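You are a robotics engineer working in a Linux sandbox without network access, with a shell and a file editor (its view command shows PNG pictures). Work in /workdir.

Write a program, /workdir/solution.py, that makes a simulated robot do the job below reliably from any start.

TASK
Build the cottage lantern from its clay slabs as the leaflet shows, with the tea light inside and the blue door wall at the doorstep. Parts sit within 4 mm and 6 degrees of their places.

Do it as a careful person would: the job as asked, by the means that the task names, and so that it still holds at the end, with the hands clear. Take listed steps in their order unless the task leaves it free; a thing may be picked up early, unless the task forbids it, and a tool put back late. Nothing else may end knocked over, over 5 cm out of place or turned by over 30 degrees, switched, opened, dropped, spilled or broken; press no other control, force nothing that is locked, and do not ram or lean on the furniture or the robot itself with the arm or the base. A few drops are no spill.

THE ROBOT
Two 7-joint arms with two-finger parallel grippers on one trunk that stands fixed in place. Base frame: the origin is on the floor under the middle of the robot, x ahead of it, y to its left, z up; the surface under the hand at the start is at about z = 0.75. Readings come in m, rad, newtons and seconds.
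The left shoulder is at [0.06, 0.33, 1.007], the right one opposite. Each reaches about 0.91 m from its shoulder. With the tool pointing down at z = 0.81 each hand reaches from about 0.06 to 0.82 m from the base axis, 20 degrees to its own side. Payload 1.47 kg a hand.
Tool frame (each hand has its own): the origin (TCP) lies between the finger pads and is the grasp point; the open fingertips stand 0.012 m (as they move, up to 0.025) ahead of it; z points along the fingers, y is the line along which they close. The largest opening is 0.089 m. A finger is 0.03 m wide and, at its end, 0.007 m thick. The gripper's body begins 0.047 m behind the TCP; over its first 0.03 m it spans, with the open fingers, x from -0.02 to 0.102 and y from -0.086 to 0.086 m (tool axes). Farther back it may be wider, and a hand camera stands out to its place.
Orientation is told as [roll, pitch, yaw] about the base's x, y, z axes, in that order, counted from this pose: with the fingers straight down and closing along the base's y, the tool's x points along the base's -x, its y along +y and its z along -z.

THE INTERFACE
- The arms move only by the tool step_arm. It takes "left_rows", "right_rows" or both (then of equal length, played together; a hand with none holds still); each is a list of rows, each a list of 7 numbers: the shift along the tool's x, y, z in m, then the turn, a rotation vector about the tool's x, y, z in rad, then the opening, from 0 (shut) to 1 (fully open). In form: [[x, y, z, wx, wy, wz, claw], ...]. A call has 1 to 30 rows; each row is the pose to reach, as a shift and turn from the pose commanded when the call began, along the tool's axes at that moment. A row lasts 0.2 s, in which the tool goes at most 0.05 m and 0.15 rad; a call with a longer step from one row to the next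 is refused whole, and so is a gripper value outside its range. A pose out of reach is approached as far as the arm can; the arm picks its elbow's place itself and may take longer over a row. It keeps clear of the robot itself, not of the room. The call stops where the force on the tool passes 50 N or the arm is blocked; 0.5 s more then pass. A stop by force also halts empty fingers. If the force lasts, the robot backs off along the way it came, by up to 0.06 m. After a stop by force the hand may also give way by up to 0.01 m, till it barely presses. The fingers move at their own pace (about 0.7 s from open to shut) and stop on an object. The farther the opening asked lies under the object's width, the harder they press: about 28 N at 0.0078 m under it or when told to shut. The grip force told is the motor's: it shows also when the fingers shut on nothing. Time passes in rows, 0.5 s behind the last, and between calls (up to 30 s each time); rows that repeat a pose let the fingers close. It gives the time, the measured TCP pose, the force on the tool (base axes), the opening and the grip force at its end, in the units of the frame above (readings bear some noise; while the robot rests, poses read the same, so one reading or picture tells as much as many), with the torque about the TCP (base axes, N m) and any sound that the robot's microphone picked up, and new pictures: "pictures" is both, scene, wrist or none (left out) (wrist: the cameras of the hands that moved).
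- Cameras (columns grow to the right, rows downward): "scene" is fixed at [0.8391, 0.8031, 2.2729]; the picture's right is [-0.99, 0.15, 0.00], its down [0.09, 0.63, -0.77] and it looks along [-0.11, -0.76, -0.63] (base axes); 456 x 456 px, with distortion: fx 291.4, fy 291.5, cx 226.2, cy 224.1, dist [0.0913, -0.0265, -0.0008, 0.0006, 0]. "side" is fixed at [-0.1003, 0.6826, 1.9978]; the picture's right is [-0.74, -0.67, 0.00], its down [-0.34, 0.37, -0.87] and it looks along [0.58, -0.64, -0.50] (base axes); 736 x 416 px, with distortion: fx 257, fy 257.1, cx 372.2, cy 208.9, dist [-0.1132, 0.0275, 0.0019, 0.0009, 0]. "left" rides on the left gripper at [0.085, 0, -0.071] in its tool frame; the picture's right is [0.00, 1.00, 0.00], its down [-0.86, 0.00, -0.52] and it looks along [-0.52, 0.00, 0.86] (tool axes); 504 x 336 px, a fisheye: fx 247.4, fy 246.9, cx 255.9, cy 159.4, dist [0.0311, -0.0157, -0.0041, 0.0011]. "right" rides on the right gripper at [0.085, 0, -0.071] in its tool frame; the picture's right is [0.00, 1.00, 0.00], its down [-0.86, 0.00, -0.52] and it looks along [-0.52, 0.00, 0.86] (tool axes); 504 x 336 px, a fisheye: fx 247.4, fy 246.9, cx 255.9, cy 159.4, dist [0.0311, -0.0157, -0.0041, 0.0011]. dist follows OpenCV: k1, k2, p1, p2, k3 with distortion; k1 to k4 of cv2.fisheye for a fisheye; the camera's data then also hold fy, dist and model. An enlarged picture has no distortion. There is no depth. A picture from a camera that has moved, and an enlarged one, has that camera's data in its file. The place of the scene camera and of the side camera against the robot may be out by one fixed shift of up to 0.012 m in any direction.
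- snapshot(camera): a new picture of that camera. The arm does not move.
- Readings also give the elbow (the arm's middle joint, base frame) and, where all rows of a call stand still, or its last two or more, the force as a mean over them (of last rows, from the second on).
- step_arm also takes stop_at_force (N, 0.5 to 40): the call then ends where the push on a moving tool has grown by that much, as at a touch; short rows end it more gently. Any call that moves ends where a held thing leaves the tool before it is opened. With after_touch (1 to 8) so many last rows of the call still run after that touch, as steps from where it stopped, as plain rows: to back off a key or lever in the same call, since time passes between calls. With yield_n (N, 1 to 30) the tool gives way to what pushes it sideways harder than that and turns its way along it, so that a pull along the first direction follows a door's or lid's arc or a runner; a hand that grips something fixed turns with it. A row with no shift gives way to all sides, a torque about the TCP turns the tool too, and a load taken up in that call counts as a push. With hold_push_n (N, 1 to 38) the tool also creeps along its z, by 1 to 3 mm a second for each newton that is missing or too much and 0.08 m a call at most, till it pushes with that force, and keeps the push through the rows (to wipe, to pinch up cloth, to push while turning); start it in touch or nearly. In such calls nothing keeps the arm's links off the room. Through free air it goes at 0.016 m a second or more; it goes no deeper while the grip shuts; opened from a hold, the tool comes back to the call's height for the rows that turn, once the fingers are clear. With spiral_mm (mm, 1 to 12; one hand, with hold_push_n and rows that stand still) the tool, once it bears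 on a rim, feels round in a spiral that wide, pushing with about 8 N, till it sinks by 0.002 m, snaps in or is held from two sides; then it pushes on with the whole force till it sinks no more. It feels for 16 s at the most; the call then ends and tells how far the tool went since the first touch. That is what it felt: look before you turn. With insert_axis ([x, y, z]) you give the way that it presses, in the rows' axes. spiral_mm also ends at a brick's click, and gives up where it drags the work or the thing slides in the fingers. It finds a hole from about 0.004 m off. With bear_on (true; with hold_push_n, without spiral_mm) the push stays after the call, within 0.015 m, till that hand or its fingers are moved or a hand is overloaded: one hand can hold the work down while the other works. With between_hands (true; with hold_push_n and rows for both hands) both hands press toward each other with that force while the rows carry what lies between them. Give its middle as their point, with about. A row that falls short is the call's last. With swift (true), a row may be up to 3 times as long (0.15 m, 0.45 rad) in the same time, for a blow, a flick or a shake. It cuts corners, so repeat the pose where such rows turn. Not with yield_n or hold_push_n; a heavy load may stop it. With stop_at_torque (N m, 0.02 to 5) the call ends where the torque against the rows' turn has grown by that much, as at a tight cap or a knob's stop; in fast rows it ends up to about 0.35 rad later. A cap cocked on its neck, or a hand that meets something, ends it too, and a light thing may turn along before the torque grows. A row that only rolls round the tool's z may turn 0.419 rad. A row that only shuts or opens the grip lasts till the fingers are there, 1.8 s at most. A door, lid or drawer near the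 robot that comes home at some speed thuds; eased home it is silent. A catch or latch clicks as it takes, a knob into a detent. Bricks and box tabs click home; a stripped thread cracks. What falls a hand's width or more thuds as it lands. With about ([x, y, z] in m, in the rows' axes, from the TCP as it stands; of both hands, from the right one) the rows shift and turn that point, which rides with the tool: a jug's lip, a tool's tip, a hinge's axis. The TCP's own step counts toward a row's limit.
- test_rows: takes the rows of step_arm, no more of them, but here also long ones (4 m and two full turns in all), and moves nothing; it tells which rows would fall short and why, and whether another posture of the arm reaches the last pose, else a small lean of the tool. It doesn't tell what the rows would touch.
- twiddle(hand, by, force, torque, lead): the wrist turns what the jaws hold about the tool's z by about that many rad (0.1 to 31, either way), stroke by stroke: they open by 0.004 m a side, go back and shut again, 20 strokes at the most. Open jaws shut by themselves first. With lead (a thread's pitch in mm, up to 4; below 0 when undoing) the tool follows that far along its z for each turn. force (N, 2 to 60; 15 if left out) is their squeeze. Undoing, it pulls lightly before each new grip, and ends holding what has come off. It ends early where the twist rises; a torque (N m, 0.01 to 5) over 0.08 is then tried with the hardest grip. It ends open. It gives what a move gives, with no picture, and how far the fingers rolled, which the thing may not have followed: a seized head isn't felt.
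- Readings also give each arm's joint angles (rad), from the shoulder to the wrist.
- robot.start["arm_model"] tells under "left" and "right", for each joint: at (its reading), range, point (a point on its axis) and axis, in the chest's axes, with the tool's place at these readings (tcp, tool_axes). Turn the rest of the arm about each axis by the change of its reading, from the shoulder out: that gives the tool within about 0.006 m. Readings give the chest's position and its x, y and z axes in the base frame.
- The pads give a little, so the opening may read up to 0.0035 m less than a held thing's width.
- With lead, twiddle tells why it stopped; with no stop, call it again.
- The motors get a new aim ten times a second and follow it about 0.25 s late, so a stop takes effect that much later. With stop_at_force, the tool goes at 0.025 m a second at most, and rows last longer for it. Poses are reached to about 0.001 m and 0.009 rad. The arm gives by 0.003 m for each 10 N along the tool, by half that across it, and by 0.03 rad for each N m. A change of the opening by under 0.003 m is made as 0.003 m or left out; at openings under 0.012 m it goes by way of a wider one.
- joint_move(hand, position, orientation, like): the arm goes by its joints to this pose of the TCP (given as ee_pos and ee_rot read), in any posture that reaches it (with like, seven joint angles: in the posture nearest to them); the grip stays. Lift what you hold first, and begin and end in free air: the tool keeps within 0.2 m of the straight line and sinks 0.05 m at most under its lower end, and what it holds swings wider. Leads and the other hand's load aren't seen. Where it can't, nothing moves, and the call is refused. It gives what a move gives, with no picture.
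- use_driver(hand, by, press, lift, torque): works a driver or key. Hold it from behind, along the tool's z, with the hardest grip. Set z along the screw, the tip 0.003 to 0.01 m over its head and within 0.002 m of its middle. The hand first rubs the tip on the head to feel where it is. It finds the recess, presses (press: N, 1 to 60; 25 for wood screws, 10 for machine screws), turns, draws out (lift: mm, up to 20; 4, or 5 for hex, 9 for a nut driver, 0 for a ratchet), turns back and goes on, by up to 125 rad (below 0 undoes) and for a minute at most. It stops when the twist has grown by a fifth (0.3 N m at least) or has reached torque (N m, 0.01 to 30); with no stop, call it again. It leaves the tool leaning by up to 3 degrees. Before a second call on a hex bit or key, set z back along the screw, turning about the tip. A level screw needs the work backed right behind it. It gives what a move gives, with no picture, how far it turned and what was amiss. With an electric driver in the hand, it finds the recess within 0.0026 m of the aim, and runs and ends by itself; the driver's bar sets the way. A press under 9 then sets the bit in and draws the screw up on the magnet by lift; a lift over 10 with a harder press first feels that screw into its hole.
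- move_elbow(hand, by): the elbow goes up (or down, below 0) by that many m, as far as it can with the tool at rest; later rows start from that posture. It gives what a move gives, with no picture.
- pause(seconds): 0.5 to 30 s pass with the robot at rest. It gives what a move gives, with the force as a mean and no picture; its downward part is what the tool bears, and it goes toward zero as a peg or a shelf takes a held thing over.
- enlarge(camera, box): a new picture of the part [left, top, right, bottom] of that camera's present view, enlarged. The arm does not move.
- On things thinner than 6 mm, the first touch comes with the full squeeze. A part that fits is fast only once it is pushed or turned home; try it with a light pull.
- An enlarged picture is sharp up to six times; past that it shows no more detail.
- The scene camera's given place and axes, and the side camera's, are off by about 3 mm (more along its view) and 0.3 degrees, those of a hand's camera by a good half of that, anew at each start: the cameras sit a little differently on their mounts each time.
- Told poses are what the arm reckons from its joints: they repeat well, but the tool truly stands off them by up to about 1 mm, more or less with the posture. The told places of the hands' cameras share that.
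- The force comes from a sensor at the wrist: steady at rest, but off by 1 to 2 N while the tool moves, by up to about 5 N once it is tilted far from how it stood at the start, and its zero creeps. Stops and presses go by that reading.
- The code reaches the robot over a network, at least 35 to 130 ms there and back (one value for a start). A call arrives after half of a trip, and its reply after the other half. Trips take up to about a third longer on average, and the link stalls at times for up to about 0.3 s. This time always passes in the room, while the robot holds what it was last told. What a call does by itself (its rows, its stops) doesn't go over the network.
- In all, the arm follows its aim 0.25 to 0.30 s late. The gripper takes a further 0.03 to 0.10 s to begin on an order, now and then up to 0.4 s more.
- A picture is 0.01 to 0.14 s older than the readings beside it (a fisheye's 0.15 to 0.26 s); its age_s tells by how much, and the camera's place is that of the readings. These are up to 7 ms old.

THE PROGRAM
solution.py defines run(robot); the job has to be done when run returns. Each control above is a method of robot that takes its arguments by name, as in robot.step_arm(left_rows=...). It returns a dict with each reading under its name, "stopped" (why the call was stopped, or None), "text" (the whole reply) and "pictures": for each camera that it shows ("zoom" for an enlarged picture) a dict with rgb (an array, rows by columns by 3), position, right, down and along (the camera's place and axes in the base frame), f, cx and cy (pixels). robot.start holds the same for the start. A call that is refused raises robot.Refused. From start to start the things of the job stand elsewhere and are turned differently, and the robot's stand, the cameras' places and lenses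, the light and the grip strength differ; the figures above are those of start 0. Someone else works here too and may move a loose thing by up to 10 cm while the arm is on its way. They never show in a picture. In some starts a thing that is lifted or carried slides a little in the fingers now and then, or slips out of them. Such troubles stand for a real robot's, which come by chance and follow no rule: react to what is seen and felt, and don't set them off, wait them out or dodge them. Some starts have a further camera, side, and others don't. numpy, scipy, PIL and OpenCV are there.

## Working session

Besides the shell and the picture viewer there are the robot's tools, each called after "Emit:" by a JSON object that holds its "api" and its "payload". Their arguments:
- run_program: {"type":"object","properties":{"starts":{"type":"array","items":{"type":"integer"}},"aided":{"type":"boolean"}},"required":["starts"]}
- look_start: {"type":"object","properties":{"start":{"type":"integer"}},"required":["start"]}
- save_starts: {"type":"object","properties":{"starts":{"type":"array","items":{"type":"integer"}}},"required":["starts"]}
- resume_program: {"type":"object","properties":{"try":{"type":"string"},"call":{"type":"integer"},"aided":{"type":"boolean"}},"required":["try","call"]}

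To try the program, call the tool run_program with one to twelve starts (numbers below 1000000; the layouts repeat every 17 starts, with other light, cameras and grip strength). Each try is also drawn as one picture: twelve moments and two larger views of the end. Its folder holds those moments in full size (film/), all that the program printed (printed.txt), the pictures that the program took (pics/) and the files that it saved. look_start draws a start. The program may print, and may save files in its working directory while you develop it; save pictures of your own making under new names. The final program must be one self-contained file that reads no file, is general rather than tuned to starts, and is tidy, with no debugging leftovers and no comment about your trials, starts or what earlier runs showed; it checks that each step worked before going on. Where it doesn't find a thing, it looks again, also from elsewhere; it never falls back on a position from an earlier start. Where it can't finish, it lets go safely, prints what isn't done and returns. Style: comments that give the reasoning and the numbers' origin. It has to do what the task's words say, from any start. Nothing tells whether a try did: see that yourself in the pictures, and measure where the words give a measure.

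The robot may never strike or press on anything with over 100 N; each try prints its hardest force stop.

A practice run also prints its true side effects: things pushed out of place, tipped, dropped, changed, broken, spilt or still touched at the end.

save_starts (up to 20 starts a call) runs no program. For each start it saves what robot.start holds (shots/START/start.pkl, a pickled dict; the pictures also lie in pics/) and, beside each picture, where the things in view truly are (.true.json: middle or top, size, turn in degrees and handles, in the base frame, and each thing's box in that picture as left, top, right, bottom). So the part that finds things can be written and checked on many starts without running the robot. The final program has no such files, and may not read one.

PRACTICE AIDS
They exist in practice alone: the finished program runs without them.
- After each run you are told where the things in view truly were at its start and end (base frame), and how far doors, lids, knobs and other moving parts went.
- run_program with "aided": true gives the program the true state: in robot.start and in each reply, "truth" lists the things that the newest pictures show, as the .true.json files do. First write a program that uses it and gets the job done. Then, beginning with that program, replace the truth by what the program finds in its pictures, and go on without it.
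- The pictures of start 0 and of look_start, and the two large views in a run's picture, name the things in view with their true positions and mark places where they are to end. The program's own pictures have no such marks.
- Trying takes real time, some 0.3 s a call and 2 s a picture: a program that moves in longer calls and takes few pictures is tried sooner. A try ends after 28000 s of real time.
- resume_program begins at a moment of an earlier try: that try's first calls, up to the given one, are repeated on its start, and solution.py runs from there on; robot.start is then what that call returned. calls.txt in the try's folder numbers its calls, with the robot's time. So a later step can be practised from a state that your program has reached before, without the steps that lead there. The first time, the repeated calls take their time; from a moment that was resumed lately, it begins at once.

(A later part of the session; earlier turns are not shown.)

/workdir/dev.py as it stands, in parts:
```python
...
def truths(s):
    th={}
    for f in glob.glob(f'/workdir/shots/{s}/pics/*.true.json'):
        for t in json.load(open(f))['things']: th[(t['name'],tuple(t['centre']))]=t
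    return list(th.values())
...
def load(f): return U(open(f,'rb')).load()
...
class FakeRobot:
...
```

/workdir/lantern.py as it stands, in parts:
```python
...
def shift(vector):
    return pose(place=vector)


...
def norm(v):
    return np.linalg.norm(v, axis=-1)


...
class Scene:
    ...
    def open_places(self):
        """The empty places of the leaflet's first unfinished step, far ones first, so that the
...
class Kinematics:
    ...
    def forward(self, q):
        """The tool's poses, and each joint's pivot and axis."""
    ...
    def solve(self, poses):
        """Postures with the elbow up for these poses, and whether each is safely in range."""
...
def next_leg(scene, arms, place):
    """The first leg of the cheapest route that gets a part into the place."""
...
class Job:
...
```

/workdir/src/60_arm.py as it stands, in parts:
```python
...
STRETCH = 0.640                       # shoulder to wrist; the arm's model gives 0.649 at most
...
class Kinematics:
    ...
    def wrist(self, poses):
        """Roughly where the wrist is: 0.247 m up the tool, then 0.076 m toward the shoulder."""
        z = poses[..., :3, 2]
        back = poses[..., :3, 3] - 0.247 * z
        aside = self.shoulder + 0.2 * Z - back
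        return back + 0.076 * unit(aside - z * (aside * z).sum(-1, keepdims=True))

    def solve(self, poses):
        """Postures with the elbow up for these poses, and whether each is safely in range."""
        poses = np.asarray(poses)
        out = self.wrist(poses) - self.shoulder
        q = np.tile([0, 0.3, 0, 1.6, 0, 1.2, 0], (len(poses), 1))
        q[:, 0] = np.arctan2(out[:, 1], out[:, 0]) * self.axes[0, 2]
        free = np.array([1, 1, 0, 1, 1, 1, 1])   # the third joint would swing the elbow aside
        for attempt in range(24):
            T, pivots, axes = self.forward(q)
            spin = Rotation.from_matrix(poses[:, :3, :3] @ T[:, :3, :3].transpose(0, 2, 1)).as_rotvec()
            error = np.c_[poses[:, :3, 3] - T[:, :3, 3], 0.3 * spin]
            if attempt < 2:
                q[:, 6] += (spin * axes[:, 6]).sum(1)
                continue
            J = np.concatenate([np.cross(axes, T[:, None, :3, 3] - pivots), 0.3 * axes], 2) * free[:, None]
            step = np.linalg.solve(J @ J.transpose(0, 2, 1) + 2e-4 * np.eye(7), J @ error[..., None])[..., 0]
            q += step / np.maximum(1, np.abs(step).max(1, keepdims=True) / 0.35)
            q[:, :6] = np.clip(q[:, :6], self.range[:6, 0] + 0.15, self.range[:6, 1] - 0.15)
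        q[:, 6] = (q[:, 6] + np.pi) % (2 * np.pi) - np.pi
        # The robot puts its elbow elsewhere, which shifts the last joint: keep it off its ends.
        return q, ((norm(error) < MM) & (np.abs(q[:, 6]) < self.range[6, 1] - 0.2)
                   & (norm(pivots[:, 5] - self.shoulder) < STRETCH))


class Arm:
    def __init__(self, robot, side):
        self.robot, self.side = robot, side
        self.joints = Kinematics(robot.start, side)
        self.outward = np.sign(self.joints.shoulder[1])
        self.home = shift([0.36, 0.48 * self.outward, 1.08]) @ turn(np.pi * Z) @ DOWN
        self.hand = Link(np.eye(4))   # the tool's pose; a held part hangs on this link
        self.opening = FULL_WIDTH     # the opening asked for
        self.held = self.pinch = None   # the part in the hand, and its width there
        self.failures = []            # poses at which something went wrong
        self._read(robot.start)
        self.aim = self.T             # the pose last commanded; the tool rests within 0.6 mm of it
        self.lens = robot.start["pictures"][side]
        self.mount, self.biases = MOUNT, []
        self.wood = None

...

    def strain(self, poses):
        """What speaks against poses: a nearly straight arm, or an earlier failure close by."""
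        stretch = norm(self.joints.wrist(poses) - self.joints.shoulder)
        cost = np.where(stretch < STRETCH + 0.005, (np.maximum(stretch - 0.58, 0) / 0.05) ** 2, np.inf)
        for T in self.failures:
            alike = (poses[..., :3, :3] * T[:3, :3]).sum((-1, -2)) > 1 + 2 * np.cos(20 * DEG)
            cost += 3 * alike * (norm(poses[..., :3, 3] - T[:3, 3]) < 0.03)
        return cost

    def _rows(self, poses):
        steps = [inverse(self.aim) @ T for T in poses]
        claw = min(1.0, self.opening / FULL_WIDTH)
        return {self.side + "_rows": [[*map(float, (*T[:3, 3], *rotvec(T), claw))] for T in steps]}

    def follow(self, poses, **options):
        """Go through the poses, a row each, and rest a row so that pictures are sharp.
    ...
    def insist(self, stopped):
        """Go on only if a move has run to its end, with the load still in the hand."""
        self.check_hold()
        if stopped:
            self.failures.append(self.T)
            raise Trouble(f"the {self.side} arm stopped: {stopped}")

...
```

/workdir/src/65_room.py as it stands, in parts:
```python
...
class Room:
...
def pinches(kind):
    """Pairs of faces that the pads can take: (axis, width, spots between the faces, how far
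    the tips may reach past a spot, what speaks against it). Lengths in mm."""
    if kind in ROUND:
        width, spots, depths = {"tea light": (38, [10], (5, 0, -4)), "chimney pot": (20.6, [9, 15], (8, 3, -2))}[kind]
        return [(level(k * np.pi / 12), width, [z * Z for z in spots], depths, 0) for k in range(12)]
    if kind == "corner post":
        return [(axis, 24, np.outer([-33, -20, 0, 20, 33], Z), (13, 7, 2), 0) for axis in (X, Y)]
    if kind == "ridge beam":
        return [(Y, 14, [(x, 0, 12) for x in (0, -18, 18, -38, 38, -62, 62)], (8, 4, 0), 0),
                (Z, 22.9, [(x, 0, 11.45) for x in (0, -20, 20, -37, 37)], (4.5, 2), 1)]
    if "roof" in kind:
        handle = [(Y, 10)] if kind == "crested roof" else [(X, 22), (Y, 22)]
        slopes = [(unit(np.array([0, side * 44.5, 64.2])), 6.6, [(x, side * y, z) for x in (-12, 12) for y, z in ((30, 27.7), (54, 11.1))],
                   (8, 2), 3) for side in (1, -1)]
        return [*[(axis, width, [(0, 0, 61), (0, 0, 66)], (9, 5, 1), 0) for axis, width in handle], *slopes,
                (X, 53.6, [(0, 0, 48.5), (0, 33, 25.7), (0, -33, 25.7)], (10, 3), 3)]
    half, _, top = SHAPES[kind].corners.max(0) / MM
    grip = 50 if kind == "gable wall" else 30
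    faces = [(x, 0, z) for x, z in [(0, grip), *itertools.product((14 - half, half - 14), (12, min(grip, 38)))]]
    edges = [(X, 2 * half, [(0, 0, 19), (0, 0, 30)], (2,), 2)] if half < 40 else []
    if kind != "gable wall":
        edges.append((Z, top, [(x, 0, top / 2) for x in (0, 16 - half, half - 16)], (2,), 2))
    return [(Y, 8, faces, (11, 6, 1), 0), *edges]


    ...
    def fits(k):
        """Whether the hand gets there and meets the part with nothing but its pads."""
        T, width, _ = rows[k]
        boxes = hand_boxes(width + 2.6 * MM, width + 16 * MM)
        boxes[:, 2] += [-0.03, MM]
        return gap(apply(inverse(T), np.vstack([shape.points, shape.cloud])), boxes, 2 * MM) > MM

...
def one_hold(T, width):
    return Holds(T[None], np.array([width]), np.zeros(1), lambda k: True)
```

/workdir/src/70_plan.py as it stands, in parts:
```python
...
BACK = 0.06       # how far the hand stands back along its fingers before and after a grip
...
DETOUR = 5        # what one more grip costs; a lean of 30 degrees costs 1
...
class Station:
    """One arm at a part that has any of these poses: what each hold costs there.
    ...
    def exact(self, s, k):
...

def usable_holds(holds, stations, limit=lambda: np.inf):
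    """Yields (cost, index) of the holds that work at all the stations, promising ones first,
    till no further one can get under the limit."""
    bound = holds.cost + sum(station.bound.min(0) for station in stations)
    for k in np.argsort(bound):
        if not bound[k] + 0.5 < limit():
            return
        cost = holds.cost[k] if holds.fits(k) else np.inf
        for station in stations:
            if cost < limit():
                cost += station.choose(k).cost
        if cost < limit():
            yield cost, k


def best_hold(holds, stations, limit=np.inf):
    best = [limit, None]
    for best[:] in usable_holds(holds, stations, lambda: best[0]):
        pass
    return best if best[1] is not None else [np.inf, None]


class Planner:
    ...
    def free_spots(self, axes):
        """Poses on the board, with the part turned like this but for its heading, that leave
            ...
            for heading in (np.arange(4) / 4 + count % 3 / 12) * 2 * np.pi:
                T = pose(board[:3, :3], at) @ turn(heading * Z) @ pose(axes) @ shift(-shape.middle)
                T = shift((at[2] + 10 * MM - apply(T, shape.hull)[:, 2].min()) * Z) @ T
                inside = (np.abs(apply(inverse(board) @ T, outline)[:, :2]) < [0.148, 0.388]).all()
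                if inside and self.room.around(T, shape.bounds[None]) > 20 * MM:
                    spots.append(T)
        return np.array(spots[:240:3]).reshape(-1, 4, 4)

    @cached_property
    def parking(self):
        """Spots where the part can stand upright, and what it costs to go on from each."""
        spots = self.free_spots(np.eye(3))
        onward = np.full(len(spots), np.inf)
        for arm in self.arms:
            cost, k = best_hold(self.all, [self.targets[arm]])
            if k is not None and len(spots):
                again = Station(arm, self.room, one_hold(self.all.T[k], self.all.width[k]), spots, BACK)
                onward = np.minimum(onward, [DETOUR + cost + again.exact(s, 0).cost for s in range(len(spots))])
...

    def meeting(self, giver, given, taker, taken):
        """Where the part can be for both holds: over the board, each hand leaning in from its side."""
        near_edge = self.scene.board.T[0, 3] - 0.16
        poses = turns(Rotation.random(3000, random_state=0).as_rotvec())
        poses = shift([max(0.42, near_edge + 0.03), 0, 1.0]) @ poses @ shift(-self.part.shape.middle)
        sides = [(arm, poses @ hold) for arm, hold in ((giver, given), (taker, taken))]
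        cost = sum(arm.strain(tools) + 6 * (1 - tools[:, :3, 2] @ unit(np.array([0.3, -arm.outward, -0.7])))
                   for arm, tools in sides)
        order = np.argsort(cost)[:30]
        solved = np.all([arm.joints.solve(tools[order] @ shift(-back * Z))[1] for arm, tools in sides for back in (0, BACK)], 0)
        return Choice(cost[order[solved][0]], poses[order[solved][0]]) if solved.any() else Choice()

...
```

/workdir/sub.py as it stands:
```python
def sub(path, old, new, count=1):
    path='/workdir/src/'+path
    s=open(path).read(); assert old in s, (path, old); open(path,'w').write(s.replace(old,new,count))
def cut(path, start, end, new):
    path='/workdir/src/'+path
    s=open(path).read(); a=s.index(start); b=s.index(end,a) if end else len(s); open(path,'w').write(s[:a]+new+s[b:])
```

```bash
cd /workdir; grep -n "^3[78][0-9] " runs/019_start1/mycalls.txt | tail -12 | cut -c1-200;  grep -n "^40[5-9] " runs/019_start1/mycalls.txt | cut -c1-200; ls runs/019_start1 | head -5; tail -c 1500 runs/019_start1/calls.txt
```

```text
285:375 692.8 step_arm r (2, [0.0, 0.0, 0.0], 30) [566.1  71.7 927.3] F [ 0.4 -0.2  0.5] w 30.4 
286:376 695.0 step_arm r (8, [0.0, -0.0, -60.0], 30) [565.5  71.9 987.2] F [ 0.1 -0.5  0.4] w 30.4 
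287:378 727.3 joint_move r  [ 360.1 -480.3 1079.7] F [ 0.6 -0.5  0.3] w 30.4 
288:379 728.5 step_arm l (2, [0.0, 0.0, 0.0], 37) [ 359.8  480.  1080.3] F [1.  0.1 0.3] w 36.5 
289:381 731.3 joint_move l  [ 537.5  172.1 1042.7] F [ 1.1 -0.4  0.2] w 36.5 
290:382 734.0 joint_move l  [ 301.3 -276.7  933.8] F [ 1.3 -0.3  0.3] w 36.5 
291:383 736.6 step_arm l (6, [50.8, -2.0, 86.1], 37) [ 301.  -276.8  833.9] F [ 1.4 -0.1  0. ] w 36.5 
292:385 738.4 step_arm l (2, [2.3, 0.5, 15.6], 37) [ 300.3 -277.2  834.1] F [ 1.5 -0.3  0.2] w 36.5 
293:386 740.2 step_arm l (5, [-50.9, 1.8, -86.1], 37) [ 300.7 -277.4  933.5] F [ 1.2 -0.5  0.5] w 36.5 
294:387 742.4 joint_move l  [ 359.7  480.2 1079.9] F [ 1.2 -0.2  0.4] w 36.5 
295:388 743.8 step_arm r (2, [0.0, 0.0, 0.0], 89) [ 360.  -479.9 1079.9] F [ 0.5 -0.2  0.2] w 88.8 
296:389 745.6 joint_move r  [ 422.  -487.  1032.7] F [ 0.6 -0.4  0. ] w 88.8 
305:405 767.5 joint_move l  [ 545.2  167.2 1098.1] F [ 1.1 -0.3  0. ] w 88.8 
306:407 799.8 step_arm l (2, [0.0, 0.0, 0.0], 37) [ 545.7  166.  1098.1] F [1.4 0.  0. ] w 37.1 
307:408 802.7 joint_move l  [ 298.5 -278.3  933.2] F [ 1.  -0.1  0.4] w 37.1 
308:409 805.3 step_arm l (6, [52.6, -2.6, 85.0], 37) [ 299.3 -278.   853. ] F [ 1.  -0.1  0.2] w 37.1 
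020scene.pkl
020stock.jpg
020stock.pkl
025r.jpg
025refit.pkl
arge
494 1055.7 s joint_move
495 1055.7 s enlarge
496 1058.3 s joint_move
497 1059.7 s step_arm
498 1062.6 s joint_move
499 1062.6 s enlarge
500 1064.8 s joint_move
501 1064.9 s enlarge
502 1067.2 s joint_move
503 1067.3 s enlarge
504 1068.8 s joint_move
505 1068.9 s enlarge
506 1101.0 s step_arm
507 1103.8 s joint_move
508 1106.2 s step_arm
509 1107.6 s step_arm
510 1111.0 s joint_move
511 1113.8 s joint_move
512 1113.8 s enlarge
513 1115.8 s joint_move
514 1115.8 s enlarge
515 1118.5 s joint_move
516 1118.5 s enlarge
517 1120.8 s joint_move
518 1120.8 s enlarge
519 1123.3 s joint_move
520 1124.7 s step_arm
521 1127.5 s joint_move
522 1127.5 s enlarge
523 1129.8 s joint_move
524 1129.9 s enlarge
525 1132.3 s joint_move
526 1132.4 s enlarge
527 1134.8 s joint_move
528 1134.8 s enlarge
529 1167.0 s step_arm
530 1168.7 s joint_move
531 1169.9 s joint_move
532 1170.9 s joint_move
533 1172.3 s step_arm
534 1174.6 s step_arm
535 1176.1 s step_arm
536 1179.4 s joint_move
537 1181.2 s joint_move
538 1181.3 s enlarge
539 1184.4 s joint_move
540 1184.5 s enlarge
541 1187.1 s joint_move
542 1187.2 s enlarge
543 1188.8 s joint_move
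544 1188.9 s enlarge
545 1190.9 s joint_move
546 1192.5 s step_arm
547 1195.5 s joint_move
548 1195.6 s enlarge
549 1198.1 s joint_move
550 1198.1 s enlarge
551 1200.6 s joint_move
552 1200.6 s enlarge
553 1202.9 s joint_move
554 1203.0 s enlarge
555 1235.2 s step_arm
556 1238.1 s joint_move
557 1240.8 s step_arm
558 1242.2 s step_arm
559 1244.7 s joint_move
```

```bash
cd /workdir; cat > t24.py <<'E'
from dev import *
sc=load('runs/019_start1/406scene.pkl');job=Job(FakeRobot(1));job.scene=sc
pl=sc.open_places()[0];p=[p for p in sc.parts if p.kind==pl.kind][0];print(p.T)
import cProfile,pstats
pr=cProfile.Profile();pr.enable()
leg,part=next_leg(sc,job.arms,pl)
pr.disable();pstats.Stats(pr).sort_stats('cumtime').print_stats(18)
T=p.T@leg.hold;a=leg.arm
for b in (0,.06,.08):
    q,ok=a.joints.solve([T@shift(-b*Z)]);piv=a.joints.forward(q)[1][0];print(b,q,ok,(piv[[0,3,5,6]]*1000).round().tolist())
print(a.joints.range)
for s in range(17):
    for t in truths(s):
        if 'slab' in t['name']: print(s,t['centre'],t['yaw'])
E
python3 t24.py | cut -c1-170
```

```text
[[ 0.02  0.03 -1.    0.36]
 [ 0.28 -0.96 -0.02 -0.27]
 [-0.96 -0.28 -0.03  0.76]
 [ 0.    0.    0.    1.  ]]
         50594558 function calls (50594554 primitive calls) in 62.873 seconds

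   Ordered by: cumulative time
   List reduced from 239 to 18 due to restriction <18>

   ncalls  tottime  percall  cumtime  percall filename:lineno(function)
        1    0.000    0.000   62.884   62.884 /workdir/lantern.py:1637(next_leg)
     7898    0.315    0.000   55.312    0.007 /workdir/lantern.py:1464(exact)
      632    0.024    0.000   54.972    0.087 /workdir/lantern.py:1488(usable_holds)
     2236    0.048    0.000   53.676    0.024 /workdir/lantern.py:1456(_choose)
     4225    6.215    0.001   39.915    0.009 /workdir/lantern.py:1116(solve)
        1    0.000    0.000   32.833   32.833 /workdir/lantern.py:1579(by_parking)
        1    0.001    0.001   32.653   32.653 /workdir/lantern.py:1563(parking)
        6    0.000    0.000   31.288    5.215 /workdir/lantern.py:1503(best_hold)
        1    0.020    0.020   28.828   28.828 /workdir/lantern.py:1594(by_handover)
   105258   12.153    0.000   16.970    0.000 /workdir/lantern.py:1099(forward)
    31085    0.082    0.000   10.486    0.000 /workdir/lantern.py:1351(around)
    45505    5.172    0.000    8.726    0.000 /workdir/lantern.py:1323(gap)
    42301    0.866    0.000    7.121    0.000 /workdir/lantern.py:1318(box_corners)
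     6664    0.051    0.000    4.946    0.001 /workdir/lantern.py:1627(hands_apart)
119067/119063    0.068    0.000    4.694    0.000 {built-in method builtins.min}
    19866    0.021    0.000    4.617    0.000 /workdir/lantern.py:1634(<genexpr>)


0 [[ 1.29  0.83  0.    1.45 -0.73  0.88 -1.35]] [ True] [[60.0, 330.0, 1007.0], [128.0, 88.0, 1167.0], [213.0, -210.0, 1003.0], [252.0, -281.0, 909.0]]
0.06 [[ 1.35  0.72  0.    1.48 -0.69  0.97 -1.37]] [ True] [[60.0, 330.0, 1007.0], [110.0, 103.0, 1193.0], [180.0, -212.0, 1053.0], [220.0, -283.0, 960.0]]
0.08 [[ 1.37  0.69  0.    1.48 -0.67  1.   -1.38]] [ True] [[60.0, 330.0, 1007.0], [105.0, 107.0, 1200.0], [169.0, -212.0, 1070.0], [210.0, -284.0, 977.0]]
[[-3.05  3.05]
 [-2.02  2.06]
 [-3.05  3.05]
 [-0.05  3.16]
 [-3.05  3.05]
 [-1.66  3.11]
 [-3.05  3.05]]
0 [0.62, -0.076, 0.773] -90.0
1 [0.567, 0.072, 0.773] -173.0
2 [0.633, -0.025, 0.773] 176.0
3 [0.683, -0.101, 0.773] -90.0
4 [0.632, 0.006, 0.773] -91.0
5 [0.631, -0.011, 0.773] -90.0
6 [0.632, -0.03, 0.773] -90.0
7 [0.557, -0.118, 0.773] 12.0
8 [0.685, -0.02, 0.773] -90.0
9 [0.487, -0.071, 0.773] 96.0
10 [0.549, -0.04, 0.773] -104.0
11 [0.578, -0.053, 0.773] -90.0
12 [0.648, -0.029, 0.773] 101.0
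13 [0.621, 0.007, 0.773] -91.0
14 [0.622, -0.074, 0.773] -90.0
15 [0.622, 0.005, 0.773] -89.0
16 [0.505, 0.02, 0.773] 2.0
```

```bash
cd /workdir; cat src/50_search.py; cat src/45_view.py; cat sub.py build.sh dev_sol.py
```

```text
# ------------------------------------------------------------------ finding things by colour

BENCH = np.array([[0.2, -0.65], [0.92, 0.55]])   # nothing outside this is within the hands' reach
TABLE_HEIGHT = 0.75
FOUND = 0.2   # the least merit of a true find
CHANCE = np.random.default_rng(0)

# The directions, in a part's own axes, that may point down when it rests.
RESTS = {"tea light": [-Z, X, [0.75, 0, 0.66]], "corner post": [-Z, X], "ridge beam": [-Z, Y, Z],
         "crested roof": [-Z, X, [0, 0.72, 0.69]], "chimney roof": [-Z, X, [0, 0.72, 0.69]],
         "chimney pot": [-Z, X], **{kind: [-Z, Y] for kind in SHAPES if "wall" in kind}}


def about_middle(shape, spin):
    return shift(shape.middle) @ turn(spin) @ shift(-shape.middle)


def turns(spins):
    T = np.tile(np.eye(4), (len(spins), 1, 1))
    T[:, :3, :3] = Rotation.from_rotvec(spins).as_matrix()
    return T


def colour_score(shape, poses, views, count):
    """For each pose, the evidence summed over the pixels that the shape would cover.
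    count samples stand for its whole surface."""
    points, normals = np.float32(shape.points[:count]), np.float32(shape.normals[:count])
    score = np.zeros(len(poses))
    middles = poses[:, :3, :3] @ shape.middle + poses[:, :3, 3]
    for view in views:
        near = np.flatnonzero(view.shows(middles, -2.5 * shape.radius * view.f))
        local = np.float32(inverse(view.T) @ poses[near])
        x, y, z = (local[:, :3, :3] @ points.T + local[:, :3, 3:]).transpose(1, 0, 2)
        eyes = -np.einsum("nji,nj->ni", local[:, :3, :3], local[:, :3, 3])
        z = np.maximum(z, 0.03)
        area = np.maximum(eyes @ normals.T - (points * normals).sum(1), 0) / (z * z * z)
        column, row = [(a / z * view.f + np.float32(c + 0.5)).astype(np.int32) for a, c in zip((x, y), view.centre)]
        area *= (column > 0) & (column < view.size[0]) & (row > 0) & (row < view.size[1])
        index = (shape.colours[:count] * view.size[1] + row) * view.size[0] + column
        score[near] += (view.evidence.take(index, mode="clip") * area).sum(1)
    return score


def distinct(shape, poses, scores, count):
    """The best poses, leaving out those that lie nearly on a better one."""
    order = np.argsort(-scores)[:600]
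    middles = poses[order, :3, :3] @ shape.middle + poses[order, :3, 3]
    heights, chosen, left = poses[order, 2, :3], [], np.ones(len(order), bool)
    while left.any() and len(chosen) < count:
        k = left.argmax()
        chosen.append(order[k])
        left &= (norm(middles - middles[k]) > 0.6 * shape.radius) | (heights @ heights[k] < 0.8)
    return poses[chosen]


def search(kind, views, ground):
    """A few poses at which a thing of this kind, at rest, fits the colours best."""
    shape = SHAPES[kind]
    centred = shift(-shape.middle)

    def rested(axes, middles):
        poses = axes @ centred
        poses[:, :3, 3] += middles
        corners = shape.hull @ poses[:, :3, :3].transpose(0, 2, 1) + poses[:, None, :3, 3]
        poses[:, 2, 3] += (ground(corners) - corners[..., 2]).max(1)
        return poses

    # Seeds: each rest pose, turned at random, on the rays of pixels that have the colour.
    seeds = []
    for down, view in itertools.product(RESTS.get(kind, [-Z]), views):
        pixels = np.argwhere(view.evidence[shape.colour] > 0.3)[:, ::-1]
        rest = inverse(frame(-np.array(down, float), Y + 0.01 * X))
        height = ground(np.zeros(3)) + 5 * MM - apply(rest @ centred, shape.hull)[:, 2].min()
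        middles = view.at_height(pixels, height)
        middles = middles[((middles[:, :2] > BENCH[0]) & (middles[:, :2] < BENCH[1])).all(1)]
        if len(middles) > 10:
            middles = CHANCE.choice(middles, min(900, 3 * len(middles)))
            seeds.append(rested(turns(np.outer(CHANCE.uniform(-np.pi, np.pi, len(middles)), Z)) @ rest, middles))
    if not seeds:
        return []
    poses = np.vstack(seeds)
    poses = distinct(shape, poses, colour_score(shape, poses, views, 80), 16)
    # Each seed climbs by ever smaller random steps. A third of the steps tilt it as well, as
    # parts may lie across an edge; some turn it half round, which an outline barely shows.
    for stage, size in enumerate(np.exp(np.arange(np.log(0.3 * shape.radius), np.log(0.6 * MM), -0.22))):
        parents = np.repeat(poses, 40, axis=0)
        step = size * CHANCE.normal(size=(len(parents), 6)) * (CHANCE.random((len(parents), 6)) < 0.6)
        step[::40] = 0
        spins = step[:, 3:] * Z / shape.radius
        if kind in RESTS:
            spins[1::3, :2] = step[1::3, 3:5] / shape.radius
        spins[2::8, 2] += np.pi
        middles = parents[:, :3, :3] @ shape.middle + parents[:, :3, 3] + step[:, :3]
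        parents[:, :3, 3] = 0
        children = rested(turns(spins) @ parents, middles)
        scores = colour_score(shape, children, views, 150 + 30 * stage).reshape(len(poses), -1)
        best = scores.argmax(1) + 40 * np.arange(len(poses))
        poses = distinct(shape, children[best], scores.max(1), max(6, 16 - 2 * stage))
    return poses


def leaflet_pose(views, board):
    """The pose behind the board at which the leaflet's rim has paper inside and none outside."""
    up = unit(np.array([152.0, 0, 267]))
    rim = [(y * Y, -up) for y in np.linspace(-0.2, 0.2, 20)]
    rim += [(side * 0.21 * Y + high * up, side * Y) for side in (-1, 1) for high in np.linspace(0.01, 0.12, 8)]
    points, outward = np.transpose(rim, (1, 0, 2))
    grid = np.array(list(itertools.product(np.arange(0.16, 0.26, 0.005), np.arange(-0.12, 0.12, 0.006),
                                           np.arange(-12, 12, 1.2) * DEG)))
    poses = turns(grid[:, 2:] * Z)
    poses[:, :2, 3] = grid[:, :2]
    poses, score = board.T @ poses, 0
    for view, side in itertools.product(views, (-1, 1)):
        probes = (points + side * 5 * MM * outward) @ poses[:, :3, :3].transpose(0, 2, 1) + poses[:, None, :3, 3]
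        paper = view.evidence_at(view.project(probes)[0], CREAM) > 0
        score -= side * (paper * view.shows(probes)).sum(1)
    return poses[np.argmax(score)]


class View(Chained):
    """An enlarged (hence undistorted) picture and the chain of poses that leads to its camera."""

    def __init__(self, picture, chain, hiders=(), wood=None):
        super().__init__(chain)
        self.hiders, self.wood = list(hiders), wood
        self.f, self.centre = picture["f"], np.array([picture["cx"], picture["cy"]])
        self.size = np.array(picture["rgb"].shape[1::-1])
        self.smooth = cv2.GaussianBlur(picture["rgb"].astype(np.float32), (0, 0), 0.8)
        self.evidence = None

    def project(self, points):
        local = apply(inverse(self.T), points)
        depth = np.maximum(local[..., 2], 1e-3)
        return self.centre + self.f * local[..., :2] / depth[..., None], depth

    def shows(self, points, margin=0):
        pixels, depth = self.project(points)
        return ((pixels > margin) & (pixels < self.size - 1 - margin)).all(-1) & (depth > 0.02)

    def evidence_at(self, pixels, colours):
        pixels = np.clip(pixels.round(), 0, self.size - 1).astype(int)
        return self.evidence[colours, pixels[..., 1], pixels[..., 0]]

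    def at_height(self, pixels, height):
        """Where the pixels' rays reach this height."""
        T = self.T
        rays = np.c_[(pixels - self.centre) / self.f, np.ones(len(pixels))] @ T[:3, :3].T
        return T[:3, 3] + rays * ((height - T[2, 3]) / np.minimum(rays[:, 2], -0.05))[:, None]

    def covered(self, body, grow=0, colours=COLOURS):
        """The pixels that the body's pieces of these colours cover, grown by so many."""
        mask = np.zeros(self.size[::-1], np.uint8)
        for corners, colour in body.shape.pieces:
            pixels, depth = self.project(apply(body.T, corners))
            if colour in colours and (depth > 0.01).sum() > 2:
                cv2.fillConvexPoly(mask, cv2.convexHull(pixels[depth > 0.01].round().astype(np.int32)), 1)
        return cv2.dilate(mask, np.ones((2 * grow + 1,) * 2, np.uint8)) > 0

    def classify(self, board):
        """Set evidence[colour]: +1 where a pixel has that colour, -1 where it shows the ground,
        and a little under 0 where it shows another part, which might stand in front."""
        tone = (tones(self.smooth) - self.wood) / TONE_SPREAD
        chance = np.zeros((len(COLOURS), *tone.shape[:2]), np.float32)
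        for colour, *ends, wide in TONES:
            lit, shaded = np.float32(ends) / TONE_SPREAD
            way = shaded - lit
            off = tone - lit - np.clip((tone - lit) @ way / (way @ way), 0, 1)[..., None] * way
            near = (1 + np.einsum("ijk,ijk->ij", off, off) / (8 * wide ** 2)) ** -5 / wide
            chance[colour] = np.maximum(chance[colour], near)
        chance[BOARD] *= 3
        chance[TABLE] *= 3 if board is None else np.where(self.covered(board), 0, 3)
        chance /= chance.sum(0) + 0.002
        parts = chance[GREEN:].sum(0)
        self.evidence = 1.3 * chance - 0.3 - 0.7 * (1 - parts)
        self.evidence[BOARD] = 2 * chance[BOARD] - 1 + parts - chance[GREY]
        self.evidence[GREY] += 0.9 * chance[TABLE]   # grey clay may pass for the table
        for hider in self.hiders:
            self.evidence[:, self.covered(hider, 3)] = 0

    def drop_background(self, height):
        """Patches of over 250 cm^2 at this height are the room's walls and furniture."""
        for evidence in self.evidence[BLUE:]:
            _, labels, stats, middles = cv2.connectedComponentsWithStats(np.uint8(evidence > 0.05))
            ranges = self.project(self.at_height(middles, height))[1]
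            large = stats[:, cv2.CC_STAT_AREA] * (ranges / self.f) ** 2 > 0.025
            evidence[large[labels] & (evidence > 0)] = -0.3

    def claim(self, mask, colours=COLOURS):
        """Something accounts for these colours in the mask: there they speak for nothing else."""
        for colour in colours:
            self.evidence[colour][mask] = np.minimum(self.evidence[colour][mask], 0)

    def without(self, bodies, colour):
        """A copy in which the bodies have claimed their share of this colour, or of its like."""
        view = copy.copy(self)
        view.evidence = self.evidence.copy()
        alike = next((pair for pair in ((CREAM, GREY), (RED, BROWN)) if colour in pair), [colour])
        for body in bodies:
            if np.isin(body.shape.colours, alike).any():
                view.claim(view.covered(body, 2, alike), [colour])
        return view


def hand_bodies(tool, width):
    """The fingers and the palm, as they hide things from the hand's camera."""
    pad = shift([0, width / 2, tip(width)])
    return [Body(FINGER, tool, pad), Body(FINGER, tool, turn(np.pi * Z) @ pad), Body(PALM, tool)]


def agreement(body, views, others):
    """How well the colours bear the body out (-1 to 1), and how many views' worth of it is seen."""
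    shape, T = body.shape, body.T
    points, normals = apply(T, shape.points[:400]), shape.normals[:400] @ T[:3, :3].T
    score = seen = 0
    for view in views:
        eye = view.T[:3, 3]
        facing = (normals * unit(eye - points)).sum(1)
        k = np.flatnonzero((facing > 0.1) & view.shows(points, 2))
        k = k[~hidden(points[k] + 0.3 * MM * normals[k], eye, [body, *others, *view.hiders])]
        score += view.evidence_at(view.project(points[k])[0], shape.colours[k]) @ facing[k]
        seen += facing[k].sum()
    return score / (seen + 1e-9), seen / (len(points) / 4)   # a view shows a quarter of the surface
def sub(path, old, new, count=1):
    path='/workdir/src/'+path
    s=open(path).read(); assert old in s, (path, old); open(path,'w').write(s.replace(old,new,count))
def cut(path, start, end, new):
    path='/workdir/src/'+path
    s=open(path).read(); a=s.index(start); b=s.index(end,a) if end else len(s); open(path,'w').write(s[:a]+new+s[b:])
cd /workdir; cat src/*.py > lantern.py
import sys; sys.path.insert(0,'/workdir')
from wrap import run
```

```bash
cd /workdir; cat src/40_fit.py
```

```text
# ------------------------------------------------------------------ fitting shapes to edges

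class Link:
    """One pose in a chain of poses. slack is how far a fit may move it, as standard
    deviations along (mm) and about (degrees) its own x, y and z; without it, it stays."""

    def __init__(self, T, slack=None):
        self.reset(T, slack)

    def reset(self, T, slack=None):
        self.T, self.first = T.copy(), T.copy()
        self.slack = None if slack is None else np.array(slack) * np.repeat([MM, DEG], 3)

    def moved(self):
        change = inverse(self.first) @ self.T
        return np.r_[change[:3, 3], rotvec(change)]


class Chained:
    """Something whose pose is the product of a chain of links."""

    def __init__(self, chain):
        self.chain = [link if isinstance(link, Link) else Link(link) for link in chain]

    @property
    def T(self):
        return reduce(np.matmul, [link.T for link in self.chain])


class Body(Chained):
    def __init__(self, shape, *chain):
        super().__init__(chain)
        self.shape = shape
        self.support = 0.0   # after a fit: the share of its edges that the pictures bear out
        self.seen = 0.0      # after a fit: the length of its edges that were in view

    @property
    def proof(self):
        """Half of: the length of edge that the pictures bear out, less the length that they don't."""
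        return self.seen * (self.support - 0.5)


def hidden(points, eye, bodies):
    """Which points one of the bodies hides from the eye."""
    result = np.zeros(len(points), bool)
    ways, ranges = unit(points - eye), norm(points - eye)
    for body in bodies:
        T, shape = body.T, body.shape
        middle = apply(T, shape.middle) - eye
        near = (~result & (norm(np.cross(ways, middle)) < shape.radius)
                & (ranges > norm(middle) - shape.radius))
        if near.any():
            back = inverse(T)
            result[near] = shape.hides(apply(back, points[near]), apply(back, eye))
    return result


class Trace:
    """A body's visible edges in one view, with the picture's nearest edges across each."""

    MOST = 260   # samples: more would only repeat one another

    def __init__(self, body, view, bodies, reach):
        self.body, self.view = body, view
        shape, T, eye = body.shape, body.T, view.T[:3, 3]
        to_eye = unit(apply(inverse(T), eye) - shape.edges)
        facing = np.array([(shape.left * to_eye).sum(1), (shape.right * to_eye).sum(1)])
        outline = facing[0] * facing[1] < 0
        bend = (shape.left * shape.right).sum(1)
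        crease = (facing.min(0) > 0.05) & (bend < 0.6)
        wanted = np.where(shape.is_rim, facing[0] > 0.1, outline | crease)
        index = np.flatnonzero(wanted & view.shows(apply(T, shape.edges), 4))
        in_view, index = len(index), index[:2 * self.MOST]
        tangent = unit(np.cross(shape.left[index], shape.right[index]))
        bisector = unit(shape.left[index] + shape.right[index])
        outward = unit(np.cross(tangent, to_eye[index]))
        outward *= np.sign((outward * bisector).sum(1) + 1e-9)[:, None]
        # A rounded edge shows inside the sharp corner: go to its arc's middle, then outward.
        radius, outline = shape.rounding[index, None], outline[index]
        points = (shape.edges[index] - radius * bisector / np.sqrt((1 + bend[index, None]) / 2)
                  + radius * np.where(outline[:, None], outward, bisector))
        lifted = shape.edges[index] + 0.15 * MM * (bisector + to_eye[index])
        keep = ~hidden(apply(T, lifted), eye, bodies) & (np.abs((tangent * to_eye[index]).sum(1)) < 0.97)
        self.length = keep.sum() * shape.edge_spacing * in_view / max(len(index), 1)
        keep = np.flatnonzero(keep)[:self.MOST]
        self.index, self.points, self.outline = index[keep], points[keep], outline[keep]
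        if len(keep):
            self._search(tangent[keep], outward[keep], reach)

    def _search(self, tangent, outward, reach):
        view, T = self.view, self.body.T
        self.pixels, depth = view.project(apply(T, self.points))
        along = unit(view.project(apply(T, self.points + MM * tangent))[0] - self.pixels)
        self.across = along[:, ::-1] * [1, -1]
        out = view.project(apply(T, self.points + MM * outward))[0] - self.pixels
        self.across *= np.sign((self.across * out).sum(1) + 1e-9)[:, None]
        self.scale = depth / view.f   # metres a pixel
        span = int(np.clip(2.5 * reach / np.median(self.scale), 5, 60))
        steps = np.arange(-span - 2, span + 3)
        grid = self.pixels[:, None] + steps[None, :, None] * self.across[:, None]
        profile = sum(sample(view.smooth, grid + k * along[:, None]) for k in (-2, 0, 2)) / 3
        slope = norm(profile[:, 2:] - profile[:, :-2])
        before, here, after = slope[:, :-2], slope[:, 1:-1], slope[:, 2:]
        # Ratios make an edge as strong in shade as in light. Hue counts double, since shadows
        # draw edges in brightness alone.
        ratio = np.log((profile[:, 3:-1] + 30) / (profile[:, 1:-3] + 30))
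        step = ((2 * ratio - ratio.mean(2, keepdims=True)) ** 2).mean(2)
        strength = np.where((here > before) & (here >= after), step / (step + FAINT ** 2), 0)
        spot = steps[2:-2] + (before - after) / (2 * (before - 2 * here + after) - 1e-9)
        # Of several edges, prefer one with the body's colour inside and, at its outline, not outside.
        if view.evidence is not None:
            own = view.evidence_at(grid, self.body.shape.edge_colours[self.index, None])
            fitting = (1.5 + own[:, :-4]) * (2.5 - own[:, 4:] * self.outline[:, None]) * (strength > 0.3)
            strength *= np.where(fitting > 0, fitting / (fitting.max(1, keepdims=True) + 1e-9), 0.5)
        best = np.argsort(-strength * np.exp(-(steps[2:-2] / span) ** 2), axis=1)[:, :5]
        self.strength = np.take_along_axis(strength, best, 1)
        self.spots = np.take_along_axis(spot, best, 1)

    def match(self, width):
        """Each sample's way to its likeliest edge (m), and how sure that edge is."""
        points = apply(self.body.T, self.points)
        offset = ((self.view.project(points)[0] - self.pixels) * self.across).sum(1)
        gaps = (self.spots - offset[:, None]) * self.scale[:, None]
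        spread = np.hypot(width, 0.6 * self.scale)[:, None]
        likely = self.strength * np.exp(-0.5 * (gaps / spread) ** 2)
        best = likely.argmax(1)[:, None]
        return points, np.take_along_axis(gaps, best, 1)[:, 0], np.take_along_axis(likely, best, 1)[:, 0]

    def equations(self, width, columns):
        """Weighted rows of the linearised fit: how each free link moves each sample."""
        points, gaps, likely = self.match(width)
        camera = self.view.T
        local = apply(inverse(camera), points)
        pull = np.c_[self.across, -(self.across * local[:, :2]).sum(1) / local[:, 2]] @ camera[:3, :3].T
        rows = np.zeros((len(points), 6 * len(columns)))
        for sign, chain in ((1, self.body.chain), (-1, self.view.chain)):
            T = np.eye(4)
            for link in chain:
                T = T @ link.T
                if link in columns:
                    twist = np.cross(points - T[:3, 3], pull)
                    rows[:, columns[link]] += sign * np.c_[pull @ T[:3, :3], twist @ T[:3, :3]]
        # Errors are alike along about 15 mm of an edge, so samples nearer than that share a vote.
        votes = min(1.0, self.length / (15 * MM) / len(points))
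        error = np.hypot(np.hypot(0.1 * MM, 0.3 * self.scale), 0.3 * width)
        weight = np.sqrt(votes * np.where(self.outline, 1, 0.5) * likely / (likely + 0.15)) / error
        # Blur and glare swell or shrink a whole outline by up to 0.2 mm, which must not pass for
        # a change of distance: take out the share of the equations that such a swelling explains.
        system, swelling = np.c_[rows, gaps] * weight[:, None], weight * self.outline * 0.2 * MM
        size = swelling @ swelling + 1e-12
        system -= np.outer(swelling, swelling @ system) * (1 - (1 + size) ** -0.5) / size
        return system[:, :-1], system[:, -1]


def fit(bodies, views, others=(), reach=1.5 * MM, cameras=False):
    """Move the bodies' free links, and with cameras the views', till the edges agree.

    The others only hide. reach is about how far off the bodies may be at first; the search
    narrows from there.
    """
    items = [*bodies, *views] if cameras else bodies
    links = list(dict.fromkeys(link for item in items for link in item.chain if link.slack is not None))
    columns = {link: slice(6 * k, 6 * k + 6) for k, link in enumerate(links)}
    prior = np.concatenate([link.slack for link in links]) ** -2.0
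    for width in np.geomspace(reach, 0.35 * MM, 2 + int(reach > MM) + int(reach > 2.5 * MM)):
        traces = [Trace(body, view, [*bodies, *others, *view.hiders], width)
                  for body in bodies for view in views]
        traces = [trace for trace in traces if len(trace.points)]
        for narrowing in (1, 0.8, 0.6, 0.5):
            normal = np.diag(prior)
            right = -prior * np.concatenate([link.moved() for link in links])
            for trace in traces:
                rows, gaps = trace.equations(width * narrowing, columns)
                normal, right = normal + rows.T @ rows, right + rows.T @ gaps
            step = np.linalg.solve(normal, right)
            for link, column in columns.items():
                link.T = link.T @ shift(step[column][:3]) @ turn(step[column][3:])
    for body in bodies:
        own = [trace for trace in traces if trace.body is body]
        body.seen = sum(trace.length for trace in own)
        body.support = sum(trace.length * trace.match(0.3 * MM)[2].mean() for trace in own) / (body.seen + 1e-9)
    return traces
```

```bash
cd /workdir; cat > e1.py <<'E'
from sub import *
sub('65_room.py',"""[(0, grip), *itertools""","""[(0, grip), (-5, grip), (5, grip), *itertools""")
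sub('60_arm.py',"""            J = np.concatenate([np.cross(axes""","""            if norm(error).max() < 0.1 * MM:
                break
            J = np.concatenate([np.cross(axes""")
cut('60_arm.py',"    def strain(self, poses):","    def _rows",'''    def strain(self, poses):
        """What speaks against poses: a nearly straight or folded arm, an arm that passes within
        0.2 m of the trunk's axis, or an earlier failure close by."""
        shoulder = self.joints.shoulder
        out = self.joints.wrist(poses) - shoulder
        share = np.clip(-(out[..., :2] @ shoulder[:2]) / norm(out[..., :2]) ** 2, 0, 1)
        possible = ((norm(out) < STRETCH + 0.005) & (norm(out) > 0.2)
                    & (norm(shoulder[:2] + share[..., None] * out[..., :2]) > 0.2))
        cost = np.where(possible, (np.maximum(norm(out) - 0.58, 0) / 0.05) ** 2, np.inf)
        for T in self.failures:
            alike = (poses[..., :3, :3] * T[:3, :3]).sum((-1, -2)) > 1 + 2 * np.cos(20 * DEG)
            cost += 3 * alike * (norm(poses[..., :3, 3] - T[:3, 3]) < 0.03)
        return cost

''')
sub('60_arm.py',"""            self.failures.append(self.T)
""","")
sub('60_arm.py',"# poses at which something went wrong","# the poses that it was bound for when something went wrong")
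cut('70_plan.py',"def usable_holds","def best_hold",'''def usable_holds(holds, stations, limit=lambda: np.inf):
    """Yields (cost, index) of the holds that work at all the stations, promising ones first,
    till a further one is unlikely to get under the limit."""
    bound = holds.cost + sum(station.bound.min(0) for station in stations)
    doubt = 0.5   # what the bound leaves out; it grows with each hold that has been tried in vain
    for k in np.argsort(bound):
        if not bound[k] + doubt < limit():
            return
        if holds.fits(k):
            cost, doubt = holds.cost[k], doubt + 0.01
            for station in stations:
                if cost < limit():
                    cost += station.choose(k).cost
            if cost < limit():
                yield cost, k


''')
cut('70_plan.py',"    @cached_property\n    def parking","    def meeting",'''    def waypoints(self, axes, ends):
        """Free spots for the part with these axes, and what it costs to go on from each to one
        of the end stations."""
        spots = self.free_spots(axes)
        onward = np.full(len(spots), np.inf)
        for end in ends if len(spots) else ():
            k = best_hold(self.all, [end, Station(end.arm, self.room, self.all, spots[:16], BACK)])[1]
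            if k is not None:
                again = Station(end.arm, self.room, one_hold(self.all.T[k], self.all.width[k]), spots, BACK)
                cost = DETOUR + self.all.cost[k] + end.choose(k).cost
                onward = np.minimum(onward, [cost + again.exact(s, 0).cost for s in range(len(spots))])

        @lru_cache
        def station(arm, holds_id=None, holds=None):
            pass
        return spots[onward < np.inf], onward[onward < np.inf]

''')
E
echo
```

```text
(no output)
```

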